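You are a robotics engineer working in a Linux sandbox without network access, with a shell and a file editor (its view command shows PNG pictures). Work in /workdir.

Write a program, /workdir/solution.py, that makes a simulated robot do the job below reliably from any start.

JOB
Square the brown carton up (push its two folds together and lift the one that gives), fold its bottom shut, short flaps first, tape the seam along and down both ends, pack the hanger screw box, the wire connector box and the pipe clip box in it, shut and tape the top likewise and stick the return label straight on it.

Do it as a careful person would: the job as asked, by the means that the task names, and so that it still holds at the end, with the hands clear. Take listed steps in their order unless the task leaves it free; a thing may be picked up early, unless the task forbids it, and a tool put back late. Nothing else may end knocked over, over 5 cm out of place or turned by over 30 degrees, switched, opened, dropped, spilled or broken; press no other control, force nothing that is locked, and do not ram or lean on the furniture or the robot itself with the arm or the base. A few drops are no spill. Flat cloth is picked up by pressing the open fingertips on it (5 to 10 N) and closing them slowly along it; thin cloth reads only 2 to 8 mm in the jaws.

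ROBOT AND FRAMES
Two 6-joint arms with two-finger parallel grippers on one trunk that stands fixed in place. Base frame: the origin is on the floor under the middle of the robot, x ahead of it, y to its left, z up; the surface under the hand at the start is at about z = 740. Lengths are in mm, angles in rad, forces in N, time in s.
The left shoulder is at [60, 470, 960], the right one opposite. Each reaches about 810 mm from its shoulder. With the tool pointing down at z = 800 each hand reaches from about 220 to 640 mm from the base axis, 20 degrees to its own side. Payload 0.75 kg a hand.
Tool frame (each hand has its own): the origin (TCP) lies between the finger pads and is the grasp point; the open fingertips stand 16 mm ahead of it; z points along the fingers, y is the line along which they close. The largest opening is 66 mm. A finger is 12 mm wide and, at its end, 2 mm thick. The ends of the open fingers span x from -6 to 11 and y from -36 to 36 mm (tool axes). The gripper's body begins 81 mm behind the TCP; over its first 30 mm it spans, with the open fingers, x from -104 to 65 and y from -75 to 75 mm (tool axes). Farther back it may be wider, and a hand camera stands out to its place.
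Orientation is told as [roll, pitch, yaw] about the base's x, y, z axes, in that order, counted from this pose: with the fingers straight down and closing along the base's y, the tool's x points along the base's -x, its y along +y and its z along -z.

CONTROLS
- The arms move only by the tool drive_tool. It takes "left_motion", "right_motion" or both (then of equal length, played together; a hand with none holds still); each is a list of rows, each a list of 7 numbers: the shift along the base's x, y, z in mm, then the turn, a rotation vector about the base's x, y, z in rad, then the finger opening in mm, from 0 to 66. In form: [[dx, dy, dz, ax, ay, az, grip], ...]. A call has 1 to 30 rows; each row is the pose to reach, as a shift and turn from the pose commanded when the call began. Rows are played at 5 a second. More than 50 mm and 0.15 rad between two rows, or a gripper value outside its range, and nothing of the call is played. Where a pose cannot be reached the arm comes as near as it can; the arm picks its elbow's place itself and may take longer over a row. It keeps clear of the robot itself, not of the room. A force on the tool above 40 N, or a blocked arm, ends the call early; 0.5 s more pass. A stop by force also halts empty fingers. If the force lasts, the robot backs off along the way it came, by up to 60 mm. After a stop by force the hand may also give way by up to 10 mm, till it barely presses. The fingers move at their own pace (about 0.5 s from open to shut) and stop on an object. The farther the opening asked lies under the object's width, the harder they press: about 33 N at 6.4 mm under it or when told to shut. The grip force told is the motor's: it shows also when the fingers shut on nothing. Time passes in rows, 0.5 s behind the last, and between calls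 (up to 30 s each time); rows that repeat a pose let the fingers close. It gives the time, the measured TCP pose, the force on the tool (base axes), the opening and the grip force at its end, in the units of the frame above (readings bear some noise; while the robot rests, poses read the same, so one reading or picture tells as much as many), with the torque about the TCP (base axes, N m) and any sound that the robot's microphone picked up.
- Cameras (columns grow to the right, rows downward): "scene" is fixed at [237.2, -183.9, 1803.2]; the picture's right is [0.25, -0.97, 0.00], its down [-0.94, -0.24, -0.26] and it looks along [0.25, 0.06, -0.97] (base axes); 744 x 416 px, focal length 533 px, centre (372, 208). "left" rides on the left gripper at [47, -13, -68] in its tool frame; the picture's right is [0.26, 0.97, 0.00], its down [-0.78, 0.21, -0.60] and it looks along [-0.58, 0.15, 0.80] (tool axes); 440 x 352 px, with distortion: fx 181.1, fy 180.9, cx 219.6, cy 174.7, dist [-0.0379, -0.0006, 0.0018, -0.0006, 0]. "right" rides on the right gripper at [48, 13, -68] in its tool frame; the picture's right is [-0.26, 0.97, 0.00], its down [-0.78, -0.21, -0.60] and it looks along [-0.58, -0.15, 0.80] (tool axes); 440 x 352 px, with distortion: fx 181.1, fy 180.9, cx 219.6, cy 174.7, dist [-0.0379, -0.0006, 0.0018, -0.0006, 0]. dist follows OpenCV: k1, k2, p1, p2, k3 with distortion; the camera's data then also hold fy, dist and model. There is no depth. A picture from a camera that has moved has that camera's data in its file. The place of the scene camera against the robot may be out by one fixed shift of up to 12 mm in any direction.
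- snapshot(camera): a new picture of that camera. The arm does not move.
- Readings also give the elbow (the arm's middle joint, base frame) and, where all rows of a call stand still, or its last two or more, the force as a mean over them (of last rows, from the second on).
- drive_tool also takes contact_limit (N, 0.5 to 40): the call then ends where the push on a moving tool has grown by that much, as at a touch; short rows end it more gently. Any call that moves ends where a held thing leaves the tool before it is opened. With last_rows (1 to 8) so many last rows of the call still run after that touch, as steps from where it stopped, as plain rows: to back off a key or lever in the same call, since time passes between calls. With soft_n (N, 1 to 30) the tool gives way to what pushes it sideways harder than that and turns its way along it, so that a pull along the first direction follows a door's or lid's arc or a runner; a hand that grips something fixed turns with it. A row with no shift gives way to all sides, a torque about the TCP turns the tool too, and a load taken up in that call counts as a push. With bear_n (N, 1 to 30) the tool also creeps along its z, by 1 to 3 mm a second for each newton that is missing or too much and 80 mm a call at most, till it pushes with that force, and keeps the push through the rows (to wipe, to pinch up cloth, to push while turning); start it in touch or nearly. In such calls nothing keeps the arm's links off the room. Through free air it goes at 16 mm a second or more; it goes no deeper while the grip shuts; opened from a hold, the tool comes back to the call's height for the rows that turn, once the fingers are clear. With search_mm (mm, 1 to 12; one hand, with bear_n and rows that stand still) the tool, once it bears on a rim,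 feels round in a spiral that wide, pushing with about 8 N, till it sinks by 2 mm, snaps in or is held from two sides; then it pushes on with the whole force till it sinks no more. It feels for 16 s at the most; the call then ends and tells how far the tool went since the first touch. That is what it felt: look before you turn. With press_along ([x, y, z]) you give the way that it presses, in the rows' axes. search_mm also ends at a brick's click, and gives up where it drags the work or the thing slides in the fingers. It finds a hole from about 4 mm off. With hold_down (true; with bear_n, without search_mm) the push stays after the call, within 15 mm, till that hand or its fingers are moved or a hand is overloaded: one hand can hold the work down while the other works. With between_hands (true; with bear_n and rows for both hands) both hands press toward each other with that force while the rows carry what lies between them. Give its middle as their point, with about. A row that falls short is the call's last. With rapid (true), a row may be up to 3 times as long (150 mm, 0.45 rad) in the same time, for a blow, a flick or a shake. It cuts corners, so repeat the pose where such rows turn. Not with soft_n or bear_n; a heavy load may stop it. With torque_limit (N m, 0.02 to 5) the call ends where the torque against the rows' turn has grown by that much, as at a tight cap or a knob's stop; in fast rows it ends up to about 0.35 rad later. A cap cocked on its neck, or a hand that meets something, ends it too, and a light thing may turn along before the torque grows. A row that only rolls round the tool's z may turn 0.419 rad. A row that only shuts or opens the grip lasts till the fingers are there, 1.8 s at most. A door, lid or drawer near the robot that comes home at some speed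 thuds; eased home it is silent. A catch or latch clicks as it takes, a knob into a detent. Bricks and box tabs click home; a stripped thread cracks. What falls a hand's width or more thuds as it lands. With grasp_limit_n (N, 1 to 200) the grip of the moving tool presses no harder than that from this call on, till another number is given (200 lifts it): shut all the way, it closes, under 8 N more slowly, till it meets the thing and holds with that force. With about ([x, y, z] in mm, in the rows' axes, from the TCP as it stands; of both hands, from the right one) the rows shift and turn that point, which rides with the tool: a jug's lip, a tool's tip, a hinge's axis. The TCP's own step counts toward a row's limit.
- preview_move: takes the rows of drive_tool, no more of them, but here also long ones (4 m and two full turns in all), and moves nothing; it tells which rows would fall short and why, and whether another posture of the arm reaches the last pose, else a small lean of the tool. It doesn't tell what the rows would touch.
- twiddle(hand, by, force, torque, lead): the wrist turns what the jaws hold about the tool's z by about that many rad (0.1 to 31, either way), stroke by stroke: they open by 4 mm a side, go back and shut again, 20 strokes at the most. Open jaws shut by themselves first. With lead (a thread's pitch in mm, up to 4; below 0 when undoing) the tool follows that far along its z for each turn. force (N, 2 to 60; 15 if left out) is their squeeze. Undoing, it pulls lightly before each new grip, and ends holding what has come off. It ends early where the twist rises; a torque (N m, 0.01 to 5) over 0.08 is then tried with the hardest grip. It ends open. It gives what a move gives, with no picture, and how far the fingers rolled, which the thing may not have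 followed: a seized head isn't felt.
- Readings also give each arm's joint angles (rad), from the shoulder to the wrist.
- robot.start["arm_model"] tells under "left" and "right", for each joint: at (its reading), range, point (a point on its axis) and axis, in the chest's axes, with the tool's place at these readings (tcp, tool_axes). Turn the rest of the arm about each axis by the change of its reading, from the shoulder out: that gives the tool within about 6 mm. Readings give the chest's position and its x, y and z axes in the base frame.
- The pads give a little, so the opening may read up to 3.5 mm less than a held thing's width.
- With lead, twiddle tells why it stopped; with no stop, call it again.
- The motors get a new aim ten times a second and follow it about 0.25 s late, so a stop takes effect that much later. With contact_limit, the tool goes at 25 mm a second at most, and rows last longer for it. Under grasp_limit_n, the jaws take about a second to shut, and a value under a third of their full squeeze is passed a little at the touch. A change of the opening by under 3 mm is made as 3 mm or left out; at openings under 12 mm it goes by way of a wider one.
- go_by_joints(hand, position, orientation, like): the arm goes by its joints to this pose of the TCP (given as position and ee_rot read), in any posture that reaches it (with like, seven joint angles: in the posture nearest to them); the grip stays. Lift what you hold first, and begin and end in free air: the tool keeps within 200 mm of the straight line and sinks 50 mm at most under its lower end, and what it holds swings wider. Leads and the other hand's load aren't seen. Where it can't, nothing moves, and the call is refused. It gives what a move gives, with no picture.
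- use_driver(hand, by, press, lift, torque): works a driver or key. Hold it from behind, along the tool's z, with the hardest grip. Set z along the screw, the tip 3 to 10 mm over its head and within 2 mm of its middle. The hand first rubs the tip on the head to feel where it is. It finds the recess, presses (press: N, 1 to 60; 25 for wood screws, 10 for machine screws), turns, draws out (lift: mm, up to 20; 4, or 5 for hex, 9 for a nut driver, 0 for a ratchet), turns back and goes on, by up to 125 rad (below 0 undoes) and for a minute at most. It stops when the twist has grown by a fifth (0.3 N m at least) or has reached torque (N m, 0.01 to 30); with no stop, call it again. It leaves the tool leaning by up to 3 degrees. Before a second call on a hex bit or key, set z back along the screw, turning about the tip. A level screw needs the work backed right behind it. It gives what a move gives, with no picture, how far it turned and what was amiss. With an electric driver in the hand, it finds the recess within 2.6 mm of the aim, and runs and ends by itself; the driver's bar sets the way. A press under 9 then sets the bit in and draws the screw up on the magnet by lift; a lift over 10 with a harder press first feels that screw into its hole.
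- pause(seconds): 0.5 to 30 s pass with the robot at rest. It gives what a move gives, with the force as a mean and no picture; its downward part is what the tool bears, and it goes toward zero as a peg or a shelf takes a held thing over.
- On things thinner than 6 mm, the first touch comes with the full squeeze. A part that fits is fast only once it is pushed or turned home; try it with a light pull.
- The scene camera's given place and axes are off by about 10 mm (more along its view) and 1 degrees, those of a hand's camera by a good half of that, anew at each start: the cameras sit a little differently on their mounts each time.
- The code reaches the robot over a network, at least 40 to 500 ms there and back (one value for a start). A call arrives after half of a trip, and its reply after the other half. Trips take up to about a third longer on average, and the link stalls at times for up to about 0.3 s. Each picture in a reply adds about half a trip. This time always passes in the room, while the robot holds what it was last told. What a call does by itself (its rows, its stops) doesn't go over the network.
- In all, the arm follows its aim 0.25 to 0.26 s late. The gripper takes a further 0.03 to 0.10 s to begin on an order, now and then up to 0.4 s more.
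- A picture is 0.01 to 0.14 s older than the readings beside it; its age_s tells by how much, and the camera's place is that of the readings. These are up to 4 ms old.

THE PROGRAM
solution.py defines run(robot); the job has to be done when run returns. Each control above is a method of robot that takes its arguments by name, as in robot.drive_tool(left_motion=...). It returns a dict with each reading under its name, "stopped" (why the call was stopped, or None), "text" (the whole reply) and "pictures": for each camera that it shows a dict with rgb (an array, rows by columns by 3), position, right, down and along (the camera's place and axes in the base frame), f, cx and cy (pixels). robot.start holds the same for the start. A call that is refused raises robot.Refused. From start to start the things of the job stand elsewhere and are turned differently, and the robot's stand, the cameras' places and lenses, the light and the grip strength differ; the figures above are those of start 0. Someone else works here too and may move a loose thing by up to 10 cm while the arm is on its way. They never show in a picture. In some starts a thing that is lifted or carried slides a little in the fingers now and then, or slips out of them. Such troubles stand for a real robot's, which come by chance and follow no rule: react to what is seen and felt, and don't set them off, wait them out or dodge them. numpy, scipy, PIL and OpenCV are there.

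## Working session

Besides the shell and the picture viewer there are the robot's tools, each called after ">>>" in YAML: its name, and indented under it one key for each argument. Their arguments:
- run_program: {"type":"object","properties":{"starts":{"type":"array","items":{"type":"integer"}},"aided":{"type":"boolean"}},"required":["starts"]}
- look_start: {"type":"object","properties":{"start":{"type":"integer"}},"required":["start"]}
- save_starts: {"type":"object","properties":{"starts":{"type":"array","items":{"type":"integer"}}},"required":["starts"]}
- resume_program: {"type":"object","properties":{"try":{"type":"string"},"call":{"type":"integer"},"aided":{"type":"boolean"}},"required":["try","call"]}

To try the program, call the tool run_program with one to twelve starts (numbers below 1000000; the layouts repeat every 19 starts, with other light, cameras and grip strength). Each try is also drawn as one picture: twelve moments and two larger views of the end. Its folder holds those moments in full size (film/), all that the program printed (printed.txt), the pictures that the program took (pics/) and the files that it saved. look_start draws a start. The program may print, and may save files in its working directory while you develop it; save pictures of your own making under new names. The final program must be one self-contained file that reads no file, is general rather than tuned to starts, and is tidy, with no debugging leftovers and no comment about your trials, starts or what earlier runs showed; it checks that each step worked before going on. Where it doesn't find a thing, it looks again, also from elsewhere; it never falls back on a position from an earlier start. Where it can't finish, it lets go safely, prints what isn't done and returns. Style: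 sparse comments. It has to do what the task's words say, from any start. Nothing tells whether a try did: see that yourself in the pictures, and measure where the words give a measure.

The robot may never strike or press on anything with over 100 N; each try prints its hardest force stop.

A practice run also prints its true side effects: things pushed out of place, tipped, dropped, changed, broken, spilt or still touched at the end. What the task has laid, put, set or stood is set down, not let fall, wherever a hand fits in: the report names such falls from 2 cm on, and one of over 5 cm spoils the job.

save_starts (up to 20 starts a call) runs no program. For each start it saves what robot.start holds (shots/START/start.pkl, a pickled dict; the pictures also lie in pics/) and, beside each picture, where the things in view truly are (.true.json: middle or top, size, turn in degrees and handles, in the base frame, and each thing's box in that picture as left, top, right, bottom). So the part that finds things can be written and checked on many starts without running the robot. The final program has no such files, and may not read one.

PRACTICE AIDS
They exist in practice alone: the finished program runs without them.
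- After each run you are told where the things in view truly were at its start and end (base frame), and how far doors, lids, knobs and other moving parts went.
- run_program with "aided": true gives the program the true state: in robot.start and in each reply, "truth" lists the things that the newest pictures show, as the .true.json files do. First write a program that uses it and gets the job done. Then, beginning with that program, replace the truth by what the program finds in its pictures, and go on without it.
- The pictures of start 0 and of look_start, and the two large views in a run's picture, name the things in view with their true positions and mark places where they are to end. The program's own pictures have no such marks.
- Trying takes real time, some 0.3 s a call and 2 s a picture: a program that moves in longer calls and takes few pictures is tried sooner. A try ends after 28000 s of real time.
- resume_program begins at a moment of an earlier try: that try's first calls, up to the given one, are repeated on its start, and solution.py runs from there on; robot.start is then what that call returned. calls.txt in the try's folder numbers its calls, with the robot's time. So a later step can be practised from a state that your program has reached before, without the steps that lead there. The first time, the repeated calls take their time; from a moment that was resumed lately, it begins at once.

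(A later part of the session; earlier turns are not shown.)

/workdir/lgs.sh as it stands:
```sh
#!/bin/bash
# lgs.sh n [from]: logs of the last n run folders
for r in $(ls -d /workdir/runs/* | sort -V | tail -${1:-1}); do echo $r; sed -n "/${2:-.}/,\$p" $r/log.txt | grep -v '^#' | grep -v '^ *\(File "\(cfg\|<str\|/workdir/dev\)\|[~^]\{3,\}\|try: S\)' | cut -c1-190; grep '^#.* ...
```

```bash
cd /workdir; ./lgs.sh 3
```

```text
/workdir/runs/103_start0
== 0 clear the table @call 0 pics 0 clock 0 real 0 cpu 0
calibrated 988 1157 [122, 129, 96, 110, 68, 109, 74, 58, 88, 92, 96, 115] [ 0.1  0.1  0.9  0.1  0.8  0.4  0.2  0.7 -0.9 -0.3 -0.8 -0.1 -0.1 -0.1  0.8  0.4 -1.1 -0.5 -0.1  0.1  0.3 -0.4 -0.6 
   share 0.72 [636.5 -73.8 -17.4]
   share 0.65 [388.8 135.5 105.1]
   share 0.65 [433.9 -38.  105.6]
   share 0.40 [335.4 -56.7 116.6]
   share 0.07 [731.8 362.3  27.9]
   share 0.35 [719.5 368.4  -0.6]
   share 0.26 [336.1 -55.8 115.6]
   share 0.76 [ 449.7 -730.7   10. ]
  edges (288,352) carton (519,-287,744) 90 label (637,-74,815) -17 gun (538,-698,740) 10 ['(389,136)', '(434,-38)', '(335,-57)']
   share 0.52 [389.7 136.2 104.9]
   share 0.63 [434.4 -36.5 106.2]
   share 0.54 [337.2 -59.  115.3]
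== 1 square the carton up @call 74 pics 23 clock 157 real 174 cpu 19
  lying (519,-289,744) 90 ang 3 [2.0] err (6,-6,-0) fit 7796
  lying (519,-287,744) 90 ang 4 [2.0] err (6,-4,-0) fit 7796
  lying (340,-285,744) 65 ang 100 [2.0] err (75,-54,-90) fit 5289
base {'left': 300, 'right': 120}
Trouble: an arm was stopped on its way.
  lying (340,-286,744) 64 ang 100 [2.0] err (75,-54,-91) fit 6474
base {'left': 300, 'right': 120}
Trouble: an arm was stopped on its way.
  lying (339,-286,744) 64 ang 100 [2.0] err (74,-55,-91) fit 6366
base {'left': 300, 'right': 120}
Trouble: an arm was stopped on its way.
  lying (337,-286,744) 63 ang 100 [2.0] err (72,-55,-92) fit 6389
base {'left': 300, 'right': 120}
Trouble: an arm was stopped on its way.
  lying (339,-286,744) 64 ang 100 [2.0] err (74,-54,-91) fit 6420
base {'left': 300, 'right': 120}
Trouble: an arm was stopped on its way.
  lying (340,-286,744) 64 ang 100 [2.0] err (75,-54,-91) fit 6404
base {'left': 300, 'right': 120}
Trouble: an arm was stopped on its way.
GAVE UP
== end @call 120 pics 31 clock 268 real 277 cpu 26
#86 L(423,-98,924) lag(-7,-7,-45) F(-11,10,4) g60 R(276,-449,940) lag(6,15,-60) F(1,-2,2) g60 {'left hand out of reach, approached as far as the arm can': 'row 19 (row 19: joint 2 
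#92 L(426,-96,930) lag(-12,-8,-51) F(3,-1,4) g60 R(270,-452,969) lag(12,18,-89) F(-1,-1,3) g60 {'left hand out of reach, approached as far as the arm can': 'row 18 (row 18: joint 2
#98 L(420,-95,921) lag(-8,-7,-42) F(-1,2,3) g60 R(266,-451,970) lag(11,18,-90) F(0,-3,3) g60 {'left hand out of reach, approached as far as the arm can': 'row 18 (row 18: joint 2 a
#104 L(420,-94,920) lag(-9,-8,-41) F(3,-2,2) g60 R(264,-451,970) lag(11,18,-90) F(0,-4,2) g60 {'left hand out of reach, approached as far as the arm can': 'row 18 (row 18: joint 2 
#110 L(422,-98,921) lag(-7,-6,-42) F(-2,2,3) g60 R(270,-451,969) lag(10,17,-90) F(-0,-0,2) g60 {'left hand out of reach, approached as far as the arm can': 'row 18 (row 18: joint 2
#116 L(422,-94,919) lag(-9,-8,-40) F(2,-2,3) g60 R(268,-452,970) lag(11,18,-90) F(1,-3,3) g60 {'left hand out of reach, approached as far as the arm can': 'row 18 (row 18: joint 2 
/workdir/runs/103_start2
== 0 clear the table @call 0 pics 0 clock 0 real 0 cpu 0
calibrated 814 1028 [104, 118, 94, 94, 31, 106, 93, 67, 82, 93, 52, 94] [ 0.5 -0.9  1.2 -0.2  0.5 -1.2  0.1  0.4 -0.5 -1.3 -1.1 -1.7  0.5  1.2 -0.   0.6  0.2 -0.7 -0.3  0.   0.5 -1.1  0.6  0
   share 0.70 [584.4  36.3 -37.1]
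   share 0.27 [295.1 -25.6 107.2]
   share 0.61 [457.1 177.8  26.6]
   share 0.30 [ 716.2 -286.9   87.8]
   share 0.20 [722.4 -68.1 158.3]
   share 0.37 [400.3  30.2 125.6]
   share 0.17 [646.8 -32.2 115.5]
   share 0.34 [401.8  30.  124.2]
   share 0.28 [299.  -26.7 109.2]
   share 0.46 [403.9  27.4 125.5]
   share 0.76 [ 429.8 -672.1   20.6]
  edges (234,446) carton (445,-223,744) 84 label (584,36,815) -37 gun (511,-623,740) 21 ['(299,-27)', '(457,178)', '(404,27)']
   share 0.61 [456.9 178.8  27.3]
   share 0.49 [403.1  26.7 126. ]
   share 0.55 [296.4 -27.6 106.9]
== 1 square the carton up @call 73 pics 23 clock 129 real 153 cpu 24
  lying (445,-222,744) 84 ang 4 [2.0] err (-2,-10,-1) fit 7561
  lying (444,-221,744) 84 ang 5 [2.0] err (-3,-9,-1) fit 7561
  lying (362,-130,744) 92 ang 5 [2.0] err (-0,-8,-1) fit 8222
  lying (361,-130,744) 92 ang 5 [2.0] err (-0,-8,-1) fit 8222
  lying (363,-144,744) 89 ang 90 [91.8] err (0,0,-1) fit 7748
base {'left': 240, 'right': 120}
span 248.2 [array([123.6,  14.9,  -1.3]), array([-124.5,    7.4,   -2.3])]
  standing (384,-58,875) 89 moved (14,2) err (-0,-7,-2) l0/0 r0/-0 f0 b0/0 [89.8]
  standing (380,-62,875) 90 moved (-4,-4) err (3,-9,-1) l0/0 r0/-0 f0 b0/0 [87.7]
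  standing (373,-62,875) 90 moved (-7,-1) err (1,-11,-1) l0/0 r0/-0 f0/1 b0 [89.0]
== 2 shut and tape its bottom @call 146 pics 31 clock 266 real 340 cpu 30
  standing (373,-63,875) 90 moved (0,-0) err (1,-11,-2) l*-1/0 r*1/-0 f0/1 b0 [89.0]
  standing (368,-61,875) 92 moved (-4,2) err (1,-10,-0) l*59 r*95/93 f0/1 b0 [88.4]
Trouble: a short flap stands up.
  standing (368,-61,875) 92 moved (-0,-1) err (0,-11,-0) l*60 r*96/93 f0/1 b0 [88.4]
  standing (369,-59,875) 93 moved (1,2) err (1,-9,-1) l*96 r*60/97 f0/1 b0 [89.7]
Trouble: a short flap stands up.
  standing (370,-60,875) 92 moved (1,-0) err (2,-9,-1) l*96 r*60/97 f0/1 b0 [89.7]
  standing (370,-56,875) 93 moved (-1,3) err (2,-7,-1) l*96 r*60/99 f0/1 b0 [89.7]
Trouble: a short flap stands up.
  standing (369,-56,875) 93 moved (-0,-0) err (2,-7,-1) l*96 r*58/99 f0/1 b0 [89.7]
  standing (369,-55,875) 93 moved (-1,1) err (2,-8,-1) l*96 r*60/99 f0/1 b0 [90.0]
Trouble: a short flap stands up.
  standing (368,-56,875) 93 moved (-1,-0) err (1,-9,-1) l*96 r*60/99 f0/1 b0 [90.0]
  standing (367,-54,875) 94 moved (-0,1) err (1,-8,-0) l*96 r*60/100 f0/1 b0 [89.9]
Trouble: a short flap stands up.
  standing (368,-54,875) 94 moved (1,0) err (1,-8,-1) l*94 r*59/100 f0/1 b0 [89.9]
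  standing (367,-52,875) 94 moved (-1,2) err (1,-8,-1) l*93 r*59/100 f0/1 b0 [90.2]
Trouble: a short flap stands up.
GAVE UP
== end @call 296 pics 43 clock 475 real 590 cpu 43
/workdir/runs/103_start13
== 0 clear the table @call 0 pics 0 clock 0 real 0 cpu 0
calibrated 774 961 [81, 114, 96, 84, 54, 92, 80, 58, 72, 66, 59, 105] [-0.1  0.9  1.   0.   1.  -0.4 -2.4  0.9 -0.6  1.9 -0.2  0.8  2.   0.2 -0.6 -0.1  0.9 -0.2  0.1  0.7 -0.5 -0.4  1.1  0.6
   share 0.48 [604.5  17.8  24.2]
   share 0.58 [340.  117.2  79. ]
   share 0.70 [472.3 124.3  93.8]
   share 0.29 [352.  -35.9 187.9]
   share 0.17 [354.2 -29.5   5.5]
   share 0.22 [681.2 -23.8  22.5]
   share 0.32 [348.3 -33.6   3.6]
   share 0.78 [ 435.4 -716.3    3.5]
  edges (278,402) carton (447,-244,744) 95 label (605,18,815) 24 gun (527,-694,740) 3 ['(340,117)', '(472,124)', '(348,-34)']
   share 0.58 [471.9 124.6  94.6]
   share 0.61 [340.  116.9  76.1]
   share 0.57 [397.1 -52.1   7.9]
   share 0.52 [426.6 -65.6   7.3]
   share 0.57 [429.2 -65.    6.9]
== 1 square the carton up @call 78 pics 25 clock 147 real 165 cpu 20
  lying (447,-243,744) 95 ang 2 [2.0] err (-4,-5,-0) fit 6963
  lying (447,-242,744) 95 ang 1 [2.0] err (-4,-4,-0) fit 6963
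  lying (375,-170,744) 92 ang 2 [2.0] err (-4,-3,-1) fit 8163
  lying (375,-170,744) 92 ang 3 [2.0] err (-4,-4,-1) fit 8163
  lying (352,-160,744) 90 ang 3 [2.0] err (-5,-4,-0) fit 9008
  lying (353,-159,744) 89 ang 3 [2.0] err (-4,-3,-1) fit 9008
  lying (360,-191,744) 91 ang 93 [92.3] err ? fit 7270
base {'left': 240, 'right': 120}
span 252.5 [array([123.5,   9.6,  -0.8]), array([-129. ,    9.5,   -4.3])]
  standing (410,-48,875) 93 moved (15,12) err (-5,16,0) l0/0 r0/0 f0/1 b0/0 [84.9]
  standing (399,-61,875) 87 moved (-11,-13) err (-4,5,0) l0/0 r0/0 f0 b0/0 [91.3]
  standing (399,-62,875) 86 moved (0,-2) err (-5,11,-0) l0 r0/0 f0/1 b0 [93.3]
== 2 shut and tape its bottom @call 159 pics 35 clock 310 real 375 cpu 28
  standing (401,-63,875) 85 moved (2,-1) err (-4,10,-1) l*0 r*-1/0 f0/1 b0 [93.3]
  standing (397,-61,875) 87 moved (-4,2) err (-4,-0,-0) l*58 r*97/93 f0/1 b0 []
Trouble: a short flap stands up.
  standing (395,-60,875) 87 moved (-2,1) err (-6,1,0) l*57 r*95/93 f0/1 b0 []
  standing (396,-57,875) 87 moved (0,2) err (-5,2,-0) l*55 r*93/97 f0/1 b0 []
Trouble: a short flap stands up.
  standing (395,-57,875) 87 moved (-0,0) err (-6,2,-1) l*60 r*90/97 f0/1 b0 []
  standing (395,-54,875) 88 moved (-0,4) err (-6,2,-0) l*60 r*96/99 f0/1 b0 []
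Trouble: a short flap stands up.
  standing (395,-53,875) 88 moved (0,1) err (-6,3,-0) l*58 r*94/99 f0/1 b0 []
  standing (393,-52,875) 88 moved (-2,1) err (-8,2,0) l*58 r*93/99 f0/1 b0 []
Trouble: a short flap stands up.
  standing (395,-51,875) 88 moved (1,1) err (-6,3,-0) l*60 r*90/99 f0/1 b0 []
  standing (394,-46,875) 88 moved (-1,5) err (-7,3,-1) l*91 r*58/99 f0/1 b0 []
Trouble: a short flap stands up.
  standing (394,-46,875) 88 moved (0,0) err (-6,3,-1) l*89 r*60/99 f0/1 b0 []
  standing (394,-44,875) 88 moved (-0,2) err (-7,2,0) l*56 r*94/100 f0/0 b0 []
Trouble: a short flap stands up.
GAVE UP
== end @call 310 pics 47 clock 544 real 654 cpu 41
```

```bash
cd /workdir; sed -n 1,450p src/d_steps.py
```

```text
# ---------------------------------------------------------------- the job

LEAN, LEVER = {'left': 11, 'right': 25}, {'left': 199, 'right': 241}
GRIP_DEPTH = 6
PACKING = {'wire connector box': dict(e=-55, slide=0, on=0, tilt=13, ahead=-22),
           'pipe clip box': dict(e=8, slide=34, on=0, tilt=8, ahead=0),
           'hanger screw box': dict(e=-45, slide=0, on=40, tilt=13, ahead=-13)}


class Job(Eyes):
    def __init__(self, robot):
        super().__init__(robot)
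        self.load, self.gun_place, self.gun_lost = {}, None, False

    def withdraw(self, **ways):
        """Take hands off the work and out of the picture."""
        self.sync(*ways)
        self.go({h: within_reach(h, self.cmd[h][0] + by, self.cmd[h][1]) for h, by in ways.items()}, step=25)
        self.home(*ways)

    def persist(self, step, *args):
        """Every step begins with a look, so after a mishap the hands let go and it is done again."""
        for attempt in range(6):
            try:
                if attempt:
                    self.release()
                step(*args)
                return True
            except (Failed, self.robot.Refused) as trouble:
                print(f'Trouble: {trouble}.')
        return False

    def holds(self, hand):
        return self.jaws[hand] == 0 and self.opening(hand) > 12

    def check_load(self):
        for hand, thing in self.load.items():
            if not self.holds(hand):
                raise Failed(f'the {thing} slipped from the fingers')

    def release(self):
        """Take the hands off the work, and set down what they carry."""
        self.sync(*HANDS)
        self.load = {h: thing for h, thing in self.load.items() if self.holds(h)}
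        empty = [h for h in HANDS if h not in self.load]
        for h in empty:
            if self.jaws[h] + 1.5 < self.opening(h):
                self.grip(h, min(66, self.opening(h) + 25))
        for h in self.load:
            self.shift(h, 130 * Z, step=20)
        if empty:
            self.withdraw(**{h: max(0, 1010 - self.tip(h)[2]) * Z - 25 * level(self.pose(h)[1][:, 2], 0) for h in empty})
        for h, thing in list(self.load.items()):
            if thing in BOXES:
                self.put_box(h, thing, self.free_spot(thing, lambda box: self.parking(box) + norm(box.c - SHOULDER[h]) * (h == 'right')))
            else:
                self.put_gun_back()
            self.home(h)

    def obstacles(self, *but):
        return [self.feeder, self.gun] + [box for name, box in self.boxes.items() if name not in but]

    # ---- boxes

    def box_grasp(self, hand, name, packing=False, box=None):
        """The most upright reachable grasp across a box that keeps clear of the other things, or the one for packing."""
        box, others, best = box or self.boxes[name], self.obstacles(name), None
        tilts, leans, ahead = (0, 10, -10, 20, -20, 30, -30, 38, -38), (0, 6, -6, 12, -12), 0
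        if packing:
            tilts, leans, ahead = [PACKING[name]['tilt']], [0], PACKING[name]['ahead']
        if packing or self.carton.c[2] == ON_BOTTOM:
            k = self.places['top']
            others.append(Thing(k.at(0, 15), k.az, (LENGTH + 8 + packing, WIDTH + 38 + packing, 190)))
        for half, tilt, lean in itertools.product((0, 180), tilts, leans):
            p = level(box.c + ahead * heading(box.az + half), TABLE + box.size[2] - GRIP_DEPTH)
            R = aim(box.az + half, tilt) @ turn(X, lean)
            if reaches(hand, p, R) and reaches(hand, p + 70 * Z, R):
                gap = hand_gap(p, R, others)
                cost = abs(tilt) + 3 * abs(lean) + 4 * abs(joints(hand, p, R)[5]) + 8 * max(0, 4 - gap)
                if (best is None or cost < best[0]) and (gap > 0 or not packing):
                    best = cost, (p, R)

    def pick_box(self, hand, name, packing=0):
        """Lift a box; gives the height of the tool over its underside, or None if this hand cannot take it."""
        for _ in range(5):
            self.jaws[hand] = 66
            grasp = self.box_grasp(hand, name, packing)
            if grasp is None:
                return None
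            p, R = grasp
            self.travel({hand: [(p + 170 * Z, R), (p - 72 * R[:, 2], R)]})
            if not self.see_box(hand, name):
                continue
            grasp = self.box_grasp(hand, name, packing)
            if grasp is None or norm(grasp[0] - p) > 25 or norm(rotvec(grasp[1] @ R.T)) > .5:
                self.shift(hand, 100 * Z)
                continue
            p, R = grasp
            self.go({hand: (p + 28 * Z + self.cmd[hand][0] - self.pose(hand)[0], R)}, step=20)
            self.settle({hand: (p + 28 * Z, R)}, 1.5)
            if self.shift(hand, -28 * Z, step=10, contact_limit=18):
                self.settle({hand: (p, R)}, 4, 1)
                self.grip(hand, 0, 20, 5)
                height = self.pose(hand)[0][2] - TABLE
                if self.opening(hand) > BOXES[name][1] - 9 and self.shift(hand, 70 * Z, step=20) and self.holds(hand):
                    self.load[hand] = name
                    return height
                self.grip(hand, 66)
            self.shift(hand, 100 * Z)
        raise Failed(f'the {name} could not be picked up')

    def put_box(self, hand, name, place):
        size = BOXES[name]
        R = self.cmd[hand][1]
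        turns = [turn(Z, wrap(place.az - self.boxes[name].az + half)) @ R for half in (0, 180)]
        p = level(place.c, TABLE + size[2] - GRIP_DEPTH)
        R = min(turns, key=lambda R: 9 * (not reaches(hand, p + 70 * Z, R)) + abs(joints(hand, p, R)[5]))
        self.travel({hand: [within_reach(hand, level(self.cmd[hand][0], TABLE + 170), self.cmd[hand][1]), (p + 135 * Z, R)]})
        self.go({hand: (p + 20 * Z, R)}, step=25)
        self.settle({hand: (p + 14 * Z, R)}, 4, 1)
        self.shift(hand, (p[2] - 2 - self.pose(hand)[0][2]) * Z, step=7)
        self.check_load()
        self.grip(hand, 66)
        del self.load[hand]
        self.shift(hand, 110 * Z)
        self.boxes[name] = Thing(level(place.c, TABLE), place.az, size)

    def free_spot(self, name, cost, fits=lambda box: True):
        """The cheapest place for a box with room for the fingers round it."""
        edge, left_edge = self.edges
        spots = [Thing((x, y, TABLE), az, BOXES[name]) for x in np.arange(max(edge, 230) + 40, 640, 15)
                 for y in np.arange(left_edge - 42, -150, -15) for az in (0, 90)]
        best = None
        for score, box in sorted(((cost(box), box) for box in spots), key=lambda pair: pair[0]):
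            if best and score > best[0]:
                break
            rim = box.outline()
            if rim[:, 0].min() > edge + 12 and rim[:, 1].max() < left_edge - 12:
                fingers = np.array([box.at(e, f) for e in (-25, 25) for f in (-48, 48)])
                score += 4 * max(0, 20 - min(t.distance(np.r_[rim, fingers]).min() for t in self.obstacles(name))) ** 2
                if best is None or score < best[0]:
                    score += 600 * (not fits(box))
                if best is None or score < best[0]:
                    best = score, box
        return best[1]

    def work_gap(self, box):
        points = outlines([box])
        return min(zone_gaps(k.c[None], k.az, STAGES[stage]['free'], points)[0] for stage, k in self.places.items())

    def parking(self, box):
        lane = zone_gaps(self.places['top'].c[None], self.places['top'].az, [(0, 330, -70, 70, 0)], outlines([box]))[0]
        return max(0, 45 - self.work_gap(box)) ** 2 + .3 * norm(box.c[:2] - (470, 330)) + .2 * box.az + np.clip(20 - lane, 0, 60)

    def park(self, name):
        """Stand a box where the left hand can pack it from, to the left of all work on the carton."""
        def handover(box):
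            return max(norm(box.c[:2] - SHOULDER[h][:2]) for h in HANDS) + .2 * (90 - box.az) + 9 * max(0, 30 - carton.distance(box.outline()).min())

        k = self.carton
        carton = Thing(k.at(-83), k.az, (408, 274, 9)) if k.c[2] < ON_BOTTOM else Thing(k.c, k.az, (LENGTH + 90, WIDTH + 130, 190))
        if not self.pick_box('left', name):
            self.home('left')
            if not self.pick_box('right', name):
                raise Failed(f'the {name} is out of reach')
            self.put_box('right', name, self.free_spot(name, handover))
            self.home('right')
            if not self.pick_box('left', name):
                raise Failed(f'the {name} is out of reach')
        self.put_box('left', name, self.free_spot(name, self.parking, lambda box: self.box_grasp('left', name, 50, box)))

    def clear_table(self):
        self.survey()
        self.places = {stage: plan_place(STAGES[stage], [self.feeder, self.gun], self.edges, self.carton)[1] for stage in STAGES}
        for name in sorted(BOXES, key=lambda name: -self.boxes[name].c[1]):
            if self.work_gap(self.boxes[name]) < 30 or not self.box_grasp('left', name, 40):
                self.park(name)
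        self.home('left')

    # ---- squaring

    def drag_flat(self, k, goal):
        """Slide the flat carton to where both hands reach its folds."""
        self.jaws['right'] = 66
        spot, end = level(k.at(-85, -20), TABLE + 12), level(goal.at(-85, -20), TABLE + 12)
        way, swing = end - spot, goal.az - k.az
        R = aim(azimuth(spot + way / 2 - SHOULDER['right']) - swing / 2, 15)
        self.travel({'right': [tip_at(spot + 130 * Z, R), tip_at(spot + 15 * Z, R)]})
        self.expect_lying(k, 25)
        self.press('right', 5)
        tip = self.tip('right')
        bend = X * way[0] if way[0] < 0 else Y * way[1]
        self.go({'right': [tip_at(tip + bend, turn(Z, swing / 2) @ R), tip_at(tip + way, turn(Z, swing) @ R)]},
                step=20, swing=.06, bear_n=7, press_along=[0, 0, -1])
        self.shift('right', level(tip + way - self.tip('right'), 0), step=15, bear_n=5, press_along=[0, 0, -1])
        self.carton = Thing(level(goal.c, k.c[2]), goal.az)
        self.withdraw(right=120 * Z)

    def expect_lying(self, k, tolerance):
        if norm(self.see_lying(False).c - k.c) > tolerance:
            raise Failed('the carton was moved')

    def lift_fold(self, k, angle):
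        """Push the folds together and lift the right one until the walls stand upright."""
        flat = angle < 20
        self.jaws.update(left=0, right=66)
        hinge = level(k.at(-LENGTH / 2 + 25 * (not flat)), TABLE + 4)
        goals = {'left': tip_at(level(k.at(LENGTH / 2 + 22), TABLE), aim(k.az + 180, 45, -90)),
                 'right': tip_at(level(k.at(-LENGTH / 2 - WIDTH - 22), TABLE), aim(k.az, 42)) if flat
                 else self.on_wall(hinge, angle, WIDTH + 8)}
        self.travel({h: [(p + 150 * Z, R), (p + 30 * Z, R)] for h, (p, R) in goals.items()})
        self.settle({h: (p + 15 * Z, R) for h, (p, R) in goals.items()}, 4)
        self.expect_lying(k, 12)
        self.press('left', 6)
        if flat:
            self.press('right', 3)
            self.shift('right', 60 * k.e + 5 * Z, step=6, bear_n=1, press_along=[0, 0, -1])
            self.press('right', 10, k.e, tries=7)
            for _ in range(3):
                self.shift('right', 20 * Z, step=10, bear_n=10, press_along=list(k.e))
            tip = self.tip('right')
            angle = np.degrees(np.arcsin(np.clip((tip[2] - TABLE - 4) / (WIDTH + 6), 0, 1)))
            hinge = level(tip + (WIDTH + 6) * cos(angle) * k.e, TABLE + 4)
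        else:
            self.press('right', 5, cos(angle) * k.e - sin(angle) * Z)
        for a in np.linspace(angle, 91, 6)[1:]:
            radius = norm(k.local(self.tip('right'))[::2] - k.local(hinge)[::2])
            if radius < 135:
                raise Failed('the fold did not rise')
            self.go({'right': self.on_wall(hinge, a, np.clip(radius, 155, 180))}, step=12, bear_n=7,
                    press_along=list(cos(a) * k.e - sin(a) * Z))
        self.press('right', 14, tries=2, hold_down=True)
        return hinge - 25 * (not flat) * k.e

    def on_wall(self, hinge, angle, radius):
        k = self.carton
        return tip_at(hinge + radius * (sin(angle) * Z - cos(angle) * k.e), aim(k.az, np.interp(angle, (20, 90), (42, 20))))

    def overbend(self, hinge):
        """Lean the walls past upright by their top, as the creases spring back."""
        k = self.carton

        def top(a):
            return tip_at(hinge + 125 * k.e + (WIDTH + 5) * (sin(a) * Z - cos(a) * k.e), aim(k.az + 180, 25))

        p, R = top(91)
        self.sync('left')
        self.shift('left', 70 * k.e + 80 * Z)
        self.jaws['left'] = 66
        self.travel({'left': [(p + 190 * k.e + 30 * Z, R), (p + 45 * Z, R)]})
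        self.land('left', p + 12 * Z, R)
        self.press('left', 14, hold_down=True)
        self.wall_angle = 92
        self.sync('right')
        self.shift('right', 60 * Z - 70 * k.e, step=20)
        self.sync('left')
        last = 91
        for a, force in (104, 18), (116, 14), (126, 10), (134, 9), (118, 3), (102, 1):
            self.shift('left', top(a)[0] - top(last)[0], step=10, bear_n=force, press_along=[0, 0, -1])
            if a == 134:
                self.press('left', 12, tries=2)
                self.wait(1)
            last = a
        self.withdraw(left=100 * Z - 25 * k.e, right=40 * Z)

    def square(self):
        for _ in range(5):
            k = self.see_lying()
            if self.wall_angle > 74:
                return
            goal = plan_place(STAGES['square'], self.obstacles(), self.edges, k)[1]
            if self.wall_angle < 20 and (norm(level(goal.c - k.c, 0)) > 22 or abs(goal.az - k.az) > 7):
                self.drag_flat(k, goal)
            else:
                self.overbend(self.lift_fold(k, self.wall_angle))
        raise Failed('the carton would not square up')

    # ---- carrying

    def carry(self, hold, goal, roll, place):
        """Take the carton between the fingertips at hold, roll it about its length and stand it at place."""
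        top = max(hold.c[2], goal.c[2]) + 85
        middle = level((hold.c + goal.c) / 2 - 15 * X, top)
        over = [(level(hold.c, top), hold.az, 0)]
        over += [(middle, (hold.az + goal.az) / 2, t) for t in np.linspace(0, 1, 2 + int(roll // 45))]
        down = [(level(goal.c, top), goal.az, 1), (goal.c + 32 * Z, goal.az, 1), (goal.c + 18 * Z, goal.az, 1)]

        def grasp(h, base, c, az, t, gap=0):
            R = aim(az + 90 + 90 * SIDE[h], np.interp(c[2], (811, 821, 845), (72, 64, 90) if not roll else (72, 77, 90)), base - SIDE[h] * roll * t)
            return tip_at(c + SIDE[h] * (LENGTH / 2 + CARD + gap) * heading(az), R)

        def strain(h, base):
            poses = [grasp(h, base, *s) for s in [(hold.c, hold.az, 0)] + over * (roll > 0) + [(goal.c, goal.az, 1)]]
            q = np.array([joints(h, *pose)[5] for pose in poses])
            poses += [grasp(h, base, k.c, k.az, t, 45) for t, k in enumerate((hold, goal))]
            gap = min(hand_gap(*pose, self.obstacles() + [TOP]) for pose in poses)
            return abs(q).max() + abs(np.diff(q)).max() + .1 * max(0, 35 - gap)

        def span():
            return norm(self.tip('left') - self.tip('right'))

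        def squeeze(ways, force=10, **options):
            self.go(ways, bear_n=force, between_hands=True, **options)
            if span() < LENGTH - 25:
                raise Failed('the carton slipped from the hands')

        # Until it is taped the carton shears between two points, so open fingers lie along its walls.
        loose = self.carton.c[2] != ON_BOTTOM and min(self.flaps.values()) < 75
        bases = [b for b in range(0, 360, 15) if not loose or abs(sin(b - roll)) < .55]
        base = {h: min(bases, key=lambda b: strain(h, b)) for h in HANDS}
        log('base', base)
        self.jaws.update(left=60 * loose, right=60 * loose)
        first = {h: grasp(h, base[h], hold.c - 5 * Z * (not loose), hold.az, 0, 24 + 6 * loose) for h in HANDS}
        self.travel({h: [grasp(h, base[h], hold.c + 150 * Z, hold.az, 0, 60), grasp(h, base[h], hold.c + 30 * Z, hold.az, 0, 35)]
                     for h in HANDS})
        self.go(first, step=15)
        self.settle(first, 5)
        self.go({h: (self.cmd[h][0] - SIDE[h] * 20 * hold.e, self.cmd[h][1]) for h in HANDS}, step=6)
        for _ in range(4):
            before = span()
            squeeze(dict(self.cmd), rest=7)
            if before - span() < 2:
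                break
        log('span', span(), [hold.local(self.tip(h)) for h in HANDS])
        for h in HANDS:
            self.cmd[h] = grasp(h, base[h], hold.c, hold.az, 0)[0], self.cmd[h][1]
        if roll:
            squeeze({h: grasp(h, base[h], hold.c + 25 * Z, hold.az, 0) for h in HANDS}, step=5)
            squeeze({h: [grasp(h, base[h], *s) for s in over] for h in HANDS}, step=18)
            self.flaps = dict.fromkeys(FLAPS, 0)
        self.carton = place
        squeeze({h: [grasp(h, base[h], *s) for s in (down if roll else [(goal.c + 8 * Z, goal.az, 1)])] for h in HANDS}, step=18 if roll else 12)
        along = -np.mean([goal.local(self.tip(h))[0] for h in HANDS])
        drop = np.mean([self.tip(h)[2] for h in HANDS]) - goal.c[2] + 6
        squeeze({h: [(self.cmd[h][0] + along * goal.e - t * drop * Z, self.cmd[h][1]) for t in (.3, 1)] for h in HANDS}, 8, step=6)
        for _ in range(2):
            k = self.see_standing()
            if norm(k.c - place.c) < 10 and abs(k.az - place.az) < 4:
                break
            squeeze({h: (self.cmd[h][0] + place.at(SIDE[h] * LENGTH / 2) - k.at(SIDE[h] * LENGTH / 2), self.cmd[h][1])
                     for h in HANDS}, 8, step=5)
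        squeeze(dict(self.cmd), 3, rest=3)
        # The lag of each arm is let out first, or the hand that leaves last would push the carton on.
        rest = {h: (level(self.pose(h)[0], self.cmd[h][0][2]), self.cmd[h][1]) for h in HANDS}
        self.go({h: [(p, R), (p + SIDE[h] * 50 * goal.e, R)] for h, (p, R) in rest.items()}, step=10)
        self.withdraw(**{h: SIDE[h] * 20 * goal.e + 160 * Z for h in HANDS})

    def place_for(self, height):
        place = plan_place(STAGES['bottom' if height == ON_FLAPS else 'top'], self.obstacles(), self.edges, self.carton)[1]
        return Thing(level(place.c, height), place.az)

    def stand_up(self):
        if self.carton.c[2] != ON_FLAPS:
            self.square()
            k, place = self.carton, self.place_for(ON_FLAPS)
            self.carry(Thing(k.at(-103 / np.tan(np.radians(self.wall_angle)), 0, 103), k.az), Thing(place.at(0, 18), place.az), 90, place)
        self.see_standing()

    def turn_over(self):
        if self.carton.c[2] != ON_BOTTOM:
            k, place = self.see_standing(), self.place_for(ON_BOTTOM)
            self.carry(Thing(k.at(z=-18), k.az), Thing(place.at(z=18), place.az), 180, place)
        self.see_standing()

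    def slide(self, place):
        k, up = self.carton, 28 * (self.carton.c[2] == ON_BOTTOM)
        place = Thing(level(place.c, k.c[2]), place.az)
        self.carry(Thing(k.at(z=up), k.az), Thing(place.at(z=up), place.az), 0, place)
        return self.see_standing()

    def line_up(self, *free):
        """Look at the standing carton and slide it back if it has left its place."""
        k = self.see_standing(*free)
        place = self.place_for(k.c[2])
        if abs(k.c[0] - place.c[0]) > 18 or abs(k.c[1] - place.c[1]) > 28 or abs(k.az - place.az) > 9:
            k = self.slide(place)
        return k

    # ---- flaps

    def fold_short(self):
        """Fold both short flaps far in, as they spring back; one that lands on the boxes stays under the right hand."""
        k, angles = self.carton, dict(self.flaps)
        packed = k.c[2] == ON_BOTTOM
        self.jaws.update(left=56, right=26 if packed else 56)

        def at(h, a):
            a = max(a, angles[h] - 25)
            if packed and h == 'right':
                return tip_at(flap_point(k, h, 56, min(a, 96), 42, 4), aim(k.az, 48))
            R = aim(k.az + 90 + 90 * SIDE[h], np.interp(a, (85, 160), (27, -3)), 180)
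            return tip_at(flap_point(k, h, np.interp(a, (60, 135), (62, 48)), a, 8 * packed, 4), R)

        first = {h: at(h, -90) for h in HANDS}
        self.travel({h: (level(p + SIDE[h] * 45 * k.e, k.c[2] + 165), R) for h, (p, R) in first.items()})
        self.go(first)
        self.settle(first, 3)
        stations = [a for a in (-8, 0, 8, 16, 26, 38, 52, 68, 84, 102, 120, 138, 155, 168) if a > min(angles[h] for h in HANDS) - 20]
        self.track({h: [at(h, a) for a in stations] for h in HANDS}, step=6)
        if packed:
            self.sync('right')
            self.press('right', 18, hold_down=True)
        self.wait(1)
        done = HANDS[:1] if packed else HANDS
        self.go({h: [at(h, 130), at(h, 95), at(h, 70)] for h in done}, step=14)
        self.withdraw(**{h: 70 * Z + SIDE[h] * 50 * k.e for h in done})
        self.flaps.update(left=95, right=95)
        self.see_standing(*done)
        if packed and self.tip('right')[2] > k.c[2] + 70:
            self.flaps['right'] = 55
        if min(self.flaps[h] for h in HANDS) < 82:
            raise Failed('a short flap stands up')

    def pinch_flap(self, flap):
        """Anchor the carton by a standing flap."""
        self.jaws['right'] = 66
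        p, R = tip_at(flap_point(self.carton, flap, 62, self.flaps[flap], 10, 0), aim(self.carton.az, 28))
        self.travel({'right': (p + 70 * Z, R)})
        self.land('right', p, R)
        self.grip('right', 0)
        self.press('right', 8, tries=1, hold_down=True)

    def swing_flap(self, flap, along=68):
        """Push a long flap round its crease with the left fingertips and hold it down."""
        k, start = self.carton, self.flaps[flap]
        inward = k.f if flap == 'front' else -k.f
        R = aim(k.az + (180 if flap == 'front' else 192), 45)
        hinge = flap_point(k, flap, 0, 0, along, 0)

        def at(a):
            return hinge + np.interp(a, (10, 45, 90), (68, 61, 52)) * (sin(a) * inward + cos(a) * Z)

        self.jaws['left'] = 0
        p = tip_at(at(start - 25) if start > 0 else hinge + (FLAP * sin(start) - 29) * inward + 62 * cos(start) * Z, R)[0]
        self.travel({'left': within_reach('left', level(p, hinge[2] + 135), R)})
        self.land('left', p, R)
        for a in [a for a in (-15, 0, 14, 28, 42, 56, 70) if a > start - 10]:
            lead = (self.cmd['left'][0] - self.pose('left')[0]) @ inward
            if lead > 48:
                raise Failed(f'the {flap} flap is stuck')
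            slack = max(0, lead - np.interp(a, (42, 70), (45, 12)))
            self.shift('left', at(a) - self.tip('left') - slack * inward, step=6)
            log('    ', a, (self.tip('left') - hinge) @ np.stack([inward, Z], 1), lead)
        self.shift('left', at(86) + (68 - along) * k.e - self.tip('left'), step=8)
        self.press('left', 13, hold_down=True)
        log('    flap down', self.tip('left')[2] - hinge[2])
        if not -15 < self.tip('left')[2] - hinge[2] < 22:
            raise Failed(f'the {flap} flap would not go down')
        self.flaps[flap] = 90
```

```bash
cd /workdir; sed -n 451,900p src/d_steps.py
```

```text
    def hold_flap(self, flap):
        """The stiffer right arm holds the carton by a folded long flap."""
        k = self.carton
        self.jaws['right'] = 36
        p, R = tip_at(k.at(8, 46 if flap == 'back' else -46, 56), aim(k.az, 26, 0 if flap == 'back' else 180))
        self.travel({'right': within_reach('right', p + (115 if flap == 'back' else 80) * Z, R)})
        self.land('right', p + 12 * Z, R)
        self.press('right', 14, hold_down=True)

    def straddle(self, side):
        """Spread the left fingers over the seam, which frees the right hand."""
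        k = self.carton
        self.sync('left')
        self.jaws['left'] = 66
        self.shift('left', level(k.at(68, 8 * side) - self.tip('left'), 14), step=15, rest=3)
        for _ in range(3):
            across = k.local(self.tip('left'))[1]
            if abs(across) > 5:
                self.shift('left', -across * k.f, step=10)
        self.press('left', 10, hold_down=True)
        self.withdraw(right=100 * Z - 60 * k.e)

    def shut(self):
        """Fold all flaps, the short ones first; the left hand ends across the seam."""
        k = self.carton
        packed = k.c[2] == ON_BOTTOM
        first, last = ('front', 'back') if packed else ('back', 'front')
        if self.flaps[first] < 40:
            if packed or min(self.flaps[h] for h in HANDS) < 88:
                self.fold_short()
                self.mark('long')
            if not packed:
                self.pinch_flap(last)
            self.swing_flap(first, -15 if packed else 68)
            self.sync('right')
            self.grip('right', 26 if packed else 66)
            self.shift('right', 65 * Z, step=20)
            self.see_standing()
            self.hold_flap(first)
            self.sync('left')
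            self.shift('left', 130 * Z + 20 * k.e)
        else:
            self.hold_flap(first)
        self.swing_flap(last)
        self.straddle(-1 if packed else 1)
        self.see_standing('front', 'back')
        if min(self.flaps.values()) < 76:
            raise Failed('a long flap stands up')

    def seal(self):
        """Shut the upper flaps and tape them, or do what is missing of that."""
        if self.carton.c[2] == ON_BOTTOM and self.flaps['front'] < 40:
            self.flaps['right'] = min(self.flaps['right'], 55)
        self.line_up(*(FLAPS[2:] if min(self.flaps[h] for h in HANDS) > 82 else HANDS))
        bare = HANDS
        if min(self.flaps.values()) < 76:
            self.shut()
        else:
            bare = self.bare_halves()
            if 'right' in bare:
                self.hold_carton('left')
        if bare:
            self.mark('tape')
            self.tape(bare)
            self.mark('check')
            if self.bare_halves():
                raise Failed('some of the seam is bare')

    # ---- packing

    def spread_flap(self):
        """Bend the far flap outward, so that it lets the hand in."""
        k = self.line_up('back')
        if self.flaps['back'] < -12:
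            return
        self.jaws['left'] = 0
        self.pinch_flap('front')

        def at(a):
            return tip_at(flap_point(k, 'back', 54, a, 55, -5), aim(k.az + 180 + np.interp(a, (-60, 0), (22, 5)), 35))

        p, R = at(25)
        self.travel({'left': [(p + 80 * Z + 60 * k.e, R), (p + 60 * Z, R)]})
        self.land('left', p, R)
        self.track({'left': [at(a) for a in (5, -12, -28, -42, -52, -60)]}, step=7)
        self.wait(1)
        self.go({'left': [at(-35), (at(-35)[0] + 110 * Z + 60 * k.e, at(-35)[1])]}, step=20)
        self.sync('right')
        self.grip('right', 66)
        self.shift('right', 80 * Z, step=20)
        self.home()
        self.flaps['back'] = -18
        self.see_standing('back')
        if self.flaps['back'] > -8:
            raise Failed('the far flap sprang back')

    def pack_box(self, name):
        plan = PACKING[name]
        self.places['top'] = self.line_up()
        height = self.pick_box('left', name, 10)
        if not height:
            self.park(name)
            height = self.pick_box('left', name, 10)
        if not height:
            raise Failed(f'the {name} is awkward to take')
        self.shift('left', (ON_BOTTOM + 230 - self.cmd['left'][0][2]) * Z)
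        self.check_load()
        k = self.see_standing()
        R = aim(k.az + 180, plan['tilt'])
        floor = TABLE + 2 * CARD + plan['on'] + height

        def at(e, f, z):
            return within_reach('left', level(k.at(e - plan['ahead'], f), z), R)

        e, top = plan['e'] + plan['slide'], ON_BOTTOM + 200
        self.travel({'left': [at(e / 2 + 110, 18, top + 30), at(e / 2, 18, top)]})
        stations = [(e / 2, 18, top - 100), (e / 2, 11, floor + 65), (e, 4, floor + 50), (e, 4, floor + 12)]
        for station in stations + [(plan['e'], 4, floor + 10)] * (plan['slide'] > 0):
            self.shift('left', at(*station)[0] - self.pose('left')[0], step=20)
            log('   at', k.local(self.pose('left')[0]), k.local(at(*station)[0]))
        self.shift('left', (floor - 3 - self.pose('left')[0][2]) * Z, step=7)
        self.grip('left', 66)
        del self.load['left']
        self.go({'left': [at(e / 2, 10, floor + 75), at(e / 2, 18, top)]}, step=22)
        del self.boxes[name]
        self.home('left')

    # ---- taping

    def hover_over_gun(self):
        """Bring the open fingers over the handle, which the hand's camera finds from close by."""
        for _ in range(3):
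            gun = self.gun
            self.jaws['right'] = 56
            self.travel({'right': (gun.at(-100, 17, 160), aim(gun.az, 0))})
            self.gun = find_gun(self.view('right')) or self.see_gun()
            if norm(self.gun.c - gun.c) < 25 and abs(self.gun.az - gun.az) < 15:
                return self.gun
        raise Failed('the tape gun keeps moving')

    def grip_gun(self, along):
        self.land('right', self.gun.at(along, 17, 42), aim(self.gun.az, 0))
        self.grip('right', 0)
        if not self.holds('right'):
            raise Failed('the fingers missed the tape gun')

    def take_gun(self):
        """Lift the gun by its handle and let it swing down under the fingertips."""
        left = self.gun
        gun = self.hover_over_gun()
        if not self.gun_place or (norm(gun.c - left.c) > 30 and not self.gun_lost):
            self.gun_place = gun
        self.grip_gun(-100)
        self.load['right'], self.gun_lost = 'tape gun', True
        p, R = gun.at(-100, 17, 42), aim(gun.az, 0)
        self.go({'right': [(p + a * gun.e + b * Z, R) for a, b in ((20, 100), (70, 200), (50, 320))]}, step=20)
        self.check_load()
        self.go({'right': within_reach('right', level(p + 30 * gun.e, TABLE + 360), aim(gun.az, LEAN['right'] + 3))})
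        self.let_hang('right', LEVER['right'] - ROLLER_AT[0])

    def let_hang(self, hand, along, *cameras):
        """Ease the grip, so that the gun hangs about plumb, and see how it does."""
        self.check_load()
        self.grip(hand, 0, 10, 8)
        self.grip(hand, 0, 200, 5)
        self.check_load()
        down = self.pose(hand)[1].T @ -Z
        self.held = vec(np.degrees(np.arctan2(down[0], down[2])), along, 0, 0)
        self.see_held_gun(hand, hand, 'scene', *cameras)

    def gun_pose(self, hand, place, slope):
        """Tool pose for a place (along, across, up) of the roller; along and the handle point to the hand's side."""
        k = self.carton
        lean = np.degrees(np.arctan2(self.nose[0], self.nose[2] - TIP))
        if hand == 'left' and slope > 25:
            lean = min(lean, 18)
        R = turn(k.f, SIDE[hand] * (slope - 90)) @ aim(k.az - 90, lean)
        return within_reach(hand, k.at(SIDE[hand] * place[0], *place[1:]) - R @ self.nose, R)

    def roller(self, hand):
        p, R = self.pose(hand)
        return self.carton.local(p + R @ self.nose) * (SIDE[hand], 1, 1)

    def lay_strip(self, hand):
        """From the middle of the seam to the hand's own end and down that wall."""
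        off = np.zeros(3)

        def roll(*stations, step=8):
            self.sounds.clear()
            self.go({hand: [self.gun_pose(hand, off + (along, 0, up), slope) for along, up, slope in stations]}, step=step)
            self.gst((stations[-1], self.sounds), hand)
            self.check_load()
            return 'rip' in ' '.join(self.sounds)

        def hover(along, up, slope):
            for _ in range(3):
                self.see_held_gun(hand, 'scene')
                miss = (along, 0, up) - self.roller(hand)
                if abs(miss[1]) < 5 and norm(miss) < 10:
                    break
                off[:] = (self.carton.local(self.cmd[hand][0] + self.cmd[hand][1] @ self.nose) * (SIDE[hand], 1, 1)
                          - self.roller(hand))
                roll((along, up, slope), step=14)
            log('off', off, self.nose)

        roll((120, 160, 45), (-12, 150, 18), step=28)
        hover(-12, 100, 18)
        up = next((up for up in range(60, 5, -10) if roll((-12, up, 18))), None)
        if up is None:
            raise Failed('the tape does not take')
        up, deepest = up - 14, up - 26
        roll((-12, up, 18))
        for along, slope in (20, 18), (52, 18), (84, 16), (114, 14):
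            if not roll((along, up, slope), step=10):
                up = max(deepest, up - 6)
            off[1] -= .5 * self.roller(hand)[1]
        roll((152, up, 9), step=5)
        for along in range(135, 95, -9):
            roll((along, up, 8))
            off[1] -= .7 * self.roller(hand)[1]
            if along < 120 and self.roller(hand)[0] - along > 11:
                break
        roll((along - 3, up - 30, 8), step=5)
        roll((along - 9, up - 20, 30), (along - 21, up, 60), step=14)
        roll((190, 70, 65), (245, 140, 70), step=20)

    def pass_gun(self, giver, taker):
        """Hand the hanging gun over above the carton."""
        tips = {h: vec(270, -110, self.carton.c[2] + 105 + LEVER[h]) for h in HANDS}
        R = {'left': aim(-90, 80), 'right': aim(90, LEAN['right'] + 3)}
        back = R[taker][:, 2] * -1
        self.jaws[taker] = 66
        self.travel({giver: tip_at(tips[giver] + 30 * Z, R[giver]),
                     taker: tip_at(tips[taker] + 60 * back + SIDE[taker] * 130 * Y, R[taker])})
        self.settle({giver: tip_at(tips[giver], R[giver])}, 5)
        self.let_hang(giver, self.held[1], *{'right'} - {giver})
        for _ in range(3):
            origin, axes = hanging_gun(giver, self.pose(giver), *self.held)
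            goal = origin + (ROLLER_AT[0] - LEVER[taker]) * axes[:, 0] - (6 if taker == 'left' else 3) * back
            self.shift(taker, goal + 50 * back - self.tip(taker), step=20)
            self.settle({taker: tip_at(goal + 45 * back, R[taker])}, 2.5)
            self.shift(taker, goal - self.tip(taker), step=10)
            self.settle({taker: tip_at(goal, R[taker])}, 3)
            self.grip(taker, 0)
            self.gpose(taker)
            if 18 < self.opening(taker) < 27:
                break
            self.grip(taker, 66)
            self.shift(taker, 60 * back, step=20)
            self.see_held_gun(giver, 'right', 'scene')
        else:
            raise Failed('the tape gun could not be handed over')
        self.grip(giver, 66)
        self.load, self.held[1] = {taker: 'tape gun'}, LEVER[taker] - ROLLER_AT[0]
        self.shift(giver, -50 * R[giver][:, 2] + SIDE[giver] * 90 * Y, step=20)
        self.gpose(taker)
        self.check_load()

    def hold_carton(self, hand):
        k = self.carton
        self.jaws[hand] = 66
        p, R = tip_at(k.at(SIDE[hand] * 85, 0, 56), aim(k.az + 90 + 90 * SIDE[hand], 45))
        self.travel({hand: (p + 80 * Z + SIDE[hand] * 30 * k.e, R)})
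        self.land(hand, p + 14 * Z, R)
        self.press(hand, 12, hold_down=True)

    def let_go(self, hand):
        self.sync(hand)
        self.shift(hand, 90 * Z + SIDE[hand] * 90 * self.carton.e)

    def put_gun_back(self):
        """Set the gun's head down, lower its handle toward the robot and push it straight."""
        if 'left' in self.load:
            self.pass_gun('left', 'right')
            self.home('left')
        self.mark('back')
        gun = self.gun = self.gun_place
        self.let_hang('right', self.held[1])
        radius = ROLLER_AT[0] + self.held[1] + 4
        head = gun.at(145, 17, 29)

        def at(slope, lean):
            return within_reach('right', *tip_at(head + radius * (sin(slope) * Z - cos(slope) * gun.e), aim(gun.az, lean)))

        p, R = at(66, 55)
        self.travel({'right': [(level(p, self.cmd['right'][0][2]), aim(gun.az, 28)), (p + 90 * Z, R)]})
        self.go({'right': (p + 15 * Z, R)}, step=10)
        self.grip('right', 0, 15, 4)
        self.go({'right': [at(52, 35), at(38, 15), at(24, 0), at(10, 0)]}, step=14)
        self.shift('right', at(0, 0)[0] - 3 * Z - self.pose('right')[0], step=6)
        for again in True, True, False:
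            self.grip('right', 56)
            self.load = {}
            self.shift('right', 120 * Z)
            self.hover_over_gun()
            log('   gun off by', self.gun.c - gun.c, self.gun.az - gun.az)
            if not again or (norm(self.gun.c - gun.c) < 22 and abs(self.gun.az - gun.az) < 12):
                break
            self.grip_gun(-55)
            self.go({'right': (gun.at(-55, 17, 55), aim(gun.az, 0))}, step=10, swing=.06)
            self.settle({'right': (gun.at(-55, 17, 44), aim(gun.az, 0))}, 4)
        self.gun_lost = False

    def tape(self, bare):
        """Each hand tapes its half of the seam while the other holds the carton; the left one does so already."""
        self.take_gun()
        self.gpose('right')
        if 'right' in bare:
            self.see_standing()
            self.go({'right': self.gun_pose('right', (330, 0, 60), 75)})
            self.mark('strip1')
            self.lay_strip('right')
            self.mark('pass1')
            self.let_go('left')
        if 'left' in bare:
            self.pass_gun('right', 'left')
            self.travel({'left': tip_at(vec(320, 220, self.carton.c[2] + 105 + LEVER['left']), aim(0, LEAN['left'])), 'right': HOME['right']})
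            self.let_hang('left', self.held[1])
            self.gpose('left')
            self.mark('strip2')
            self.see_standing('front', 'back')
            if min(self.flaps.values()) < 70:
                raise Failed('the tape does not hold the flaps')
            self.hold_carton('right')
            self.lay_strip('left')
            self.mark('pass2')
            self.let_go('right')
        else:
            self.home('left')
        self.put_gun_back()
        self.home()

    # ---- the label

    def take_label(self, hand, skew, roll):
        self.jaws[hand] = 30
        p, R = label_grip(self.label, skew, roll, 40)
        self.travel({hand: [(p + 140 * Z, R), (p + 12 * Z, R)]})
        self.settle({hand: (p, R)}, 2, 3)
        label = find_label(self.view('scene'), self.on_table)
        if not label or norm(label.c - self.label.c) > 12:
            raise Failed('the label was moved')
        p, R = label_grip(label, skew, roll)
        self.shift(hand, p - self.pose(hand)[0], step=8)
        self.settle({hand: (p, R)}, 2.5, 1)
        self.grip(hand, 0)
        p, R = self.cmd[hand]
        self.go({hand: [(p - 30 * label.e + 20 * Z, R), (p - 40 * label.e + 125 * Z, R)]}, step=12)
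        return turn(Z, -label.az) @ R

    def lay_label(self, hand, grasp):
        """Lower the label's free end on the carton, where the other hand pins it, and slip the fingers out."""
        k, s, other = self.carton, SIDE[hand], HANDS[hand == 'left']
        az, off = k.az + 90 + 90 * s, np.zeros(3)
        R = turn(Z, az) @ grasp

        def tips(e, up):
            return within_reach(hand, *tip_at(k.at(s * e, LABEL_PLACE, TOP_FACE + up) - off, R))

        self.travel({hand: tips(25, 100)})
        for _ in range(3):
            self.settle({hand: tips(25, 78)}, 2.5)
            self.lab('hover')
            held = fit_held_label(self.view('scene'), self.tip(hand), az)
            if held is None:
                raise Failed('the label is not in the fingers')
            off = held[1] * heading(az - 90)
            if abs(held[2]) < 2.5:
                break
            R = turn(Z, -held[2]) @ R
            self.go({hand: (self.cmd[hand][0] + tips(25, 78)[0] - self.pose(hand)[0], turn(Z, -held[2]) @ self.cmd[hand][1])})
        for e, up in (26, 45), (34, 25), (40, 10):
            self.shift(hand, tips(e, up)[0] - self.pose(hand)[0], step=8)
            self.lab(up)
        self.jaws[other] = 40
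        p, Q = tip_at(k.at(-s * 5, LABEL_PLACE, TOP_FACE), aim(k.az + 90 - 90 * s, 35))
        self.travel({other: (p + 90 * Z - s * 40 * k.e, Q)})
        self.land(other, p + 14 * Z, Q)
        self.press(other, 8, hold_down=True)
        self.lab('pressed')
        self.grip(hand, 14)
        self.shift(hand, -45 * R[:, 2], step=6)
        self.lab('drawn')
        self.shift(hand, 100 * Z + s * 50 * k.e)
        self.sync(other)
        self.shift(other, 90 * Z)
        self.home()

    def dab_label(self, label):
        """Press the label on all over; wiping would drag the carton along."""
        k = self.carton
        hand = 'right' if k.c[1] < 80 else 'left'
        self.jaws[hand] = 50
        R = aim(k.az + 90 + 90 * SIDE[hand], 30)
        spots = [tip_at(k.at(*label.at(SIDE[hand] * e)), R)[0] for e in (44, 22, 0, -22, -44)]
        self.travel({hand: (spots[0] + 70 * Z, R)})
        self.land(hand, spots[0] + 20 * Z, R)
        for p in spots:
            self.shift(hand, level(p - self.pose(hand)[0], 0), step=12)
            self.press(hand, 7, tries=3)
            self.lab('dab')
            self.sync(hand)
            self.shift(hand, 28 * Z, step=14)
        self.withdraw(**{hand: 80 * Z})

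    def stick_label(self):
        k = self.see_standing()
        if not find_stuck_label(self.view('scene'), k):
            self.see_label()
            self.home()
            _, hand, skew, roll, place = plan_label(self.label, self.obstacles(), self.edges, k)
            log(hand, skew, roll, place.c, place.az)
            if norm(level(place.c - k.c, 0)) > 15:
                self.slide(place)
            self.mark('take')
            grasp = self.take_label(hand, skew, roll)
            self.mark('lay')
            self.see_standing()
            self.lay_label(hand, grasp)
        k = self.see_standing()
        label = find_stuck_label(self.view('scene'), k)
        if not label:
            raise Failed('the label is not on the carton')
        self.dab_label(label)
        label = find_stuck_label(self.view('scene'), self.see_standing())
        if not label:
            raise Failed('the label came off')
        log('label at', label.c, label.az)
        self.lab('end')
        if abs(label.az) > 8:
            print(f'The label is {abs(label.az):.0f} degrees askew.')

    def steps(self):
        return [('clear the table', self.clear_table), ('square the carton up', self.stand_up), ('shut and tape its bottom', self.seal),
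                ('turn it over', self.turn_over), ('open its top', self.spread_flap),
                *[(f'pack the {name}', self.pack_box, name) for name in PACKING],
                ('shut and tape its top', self.seal), ('stick the label on', self.stick_label)]
```

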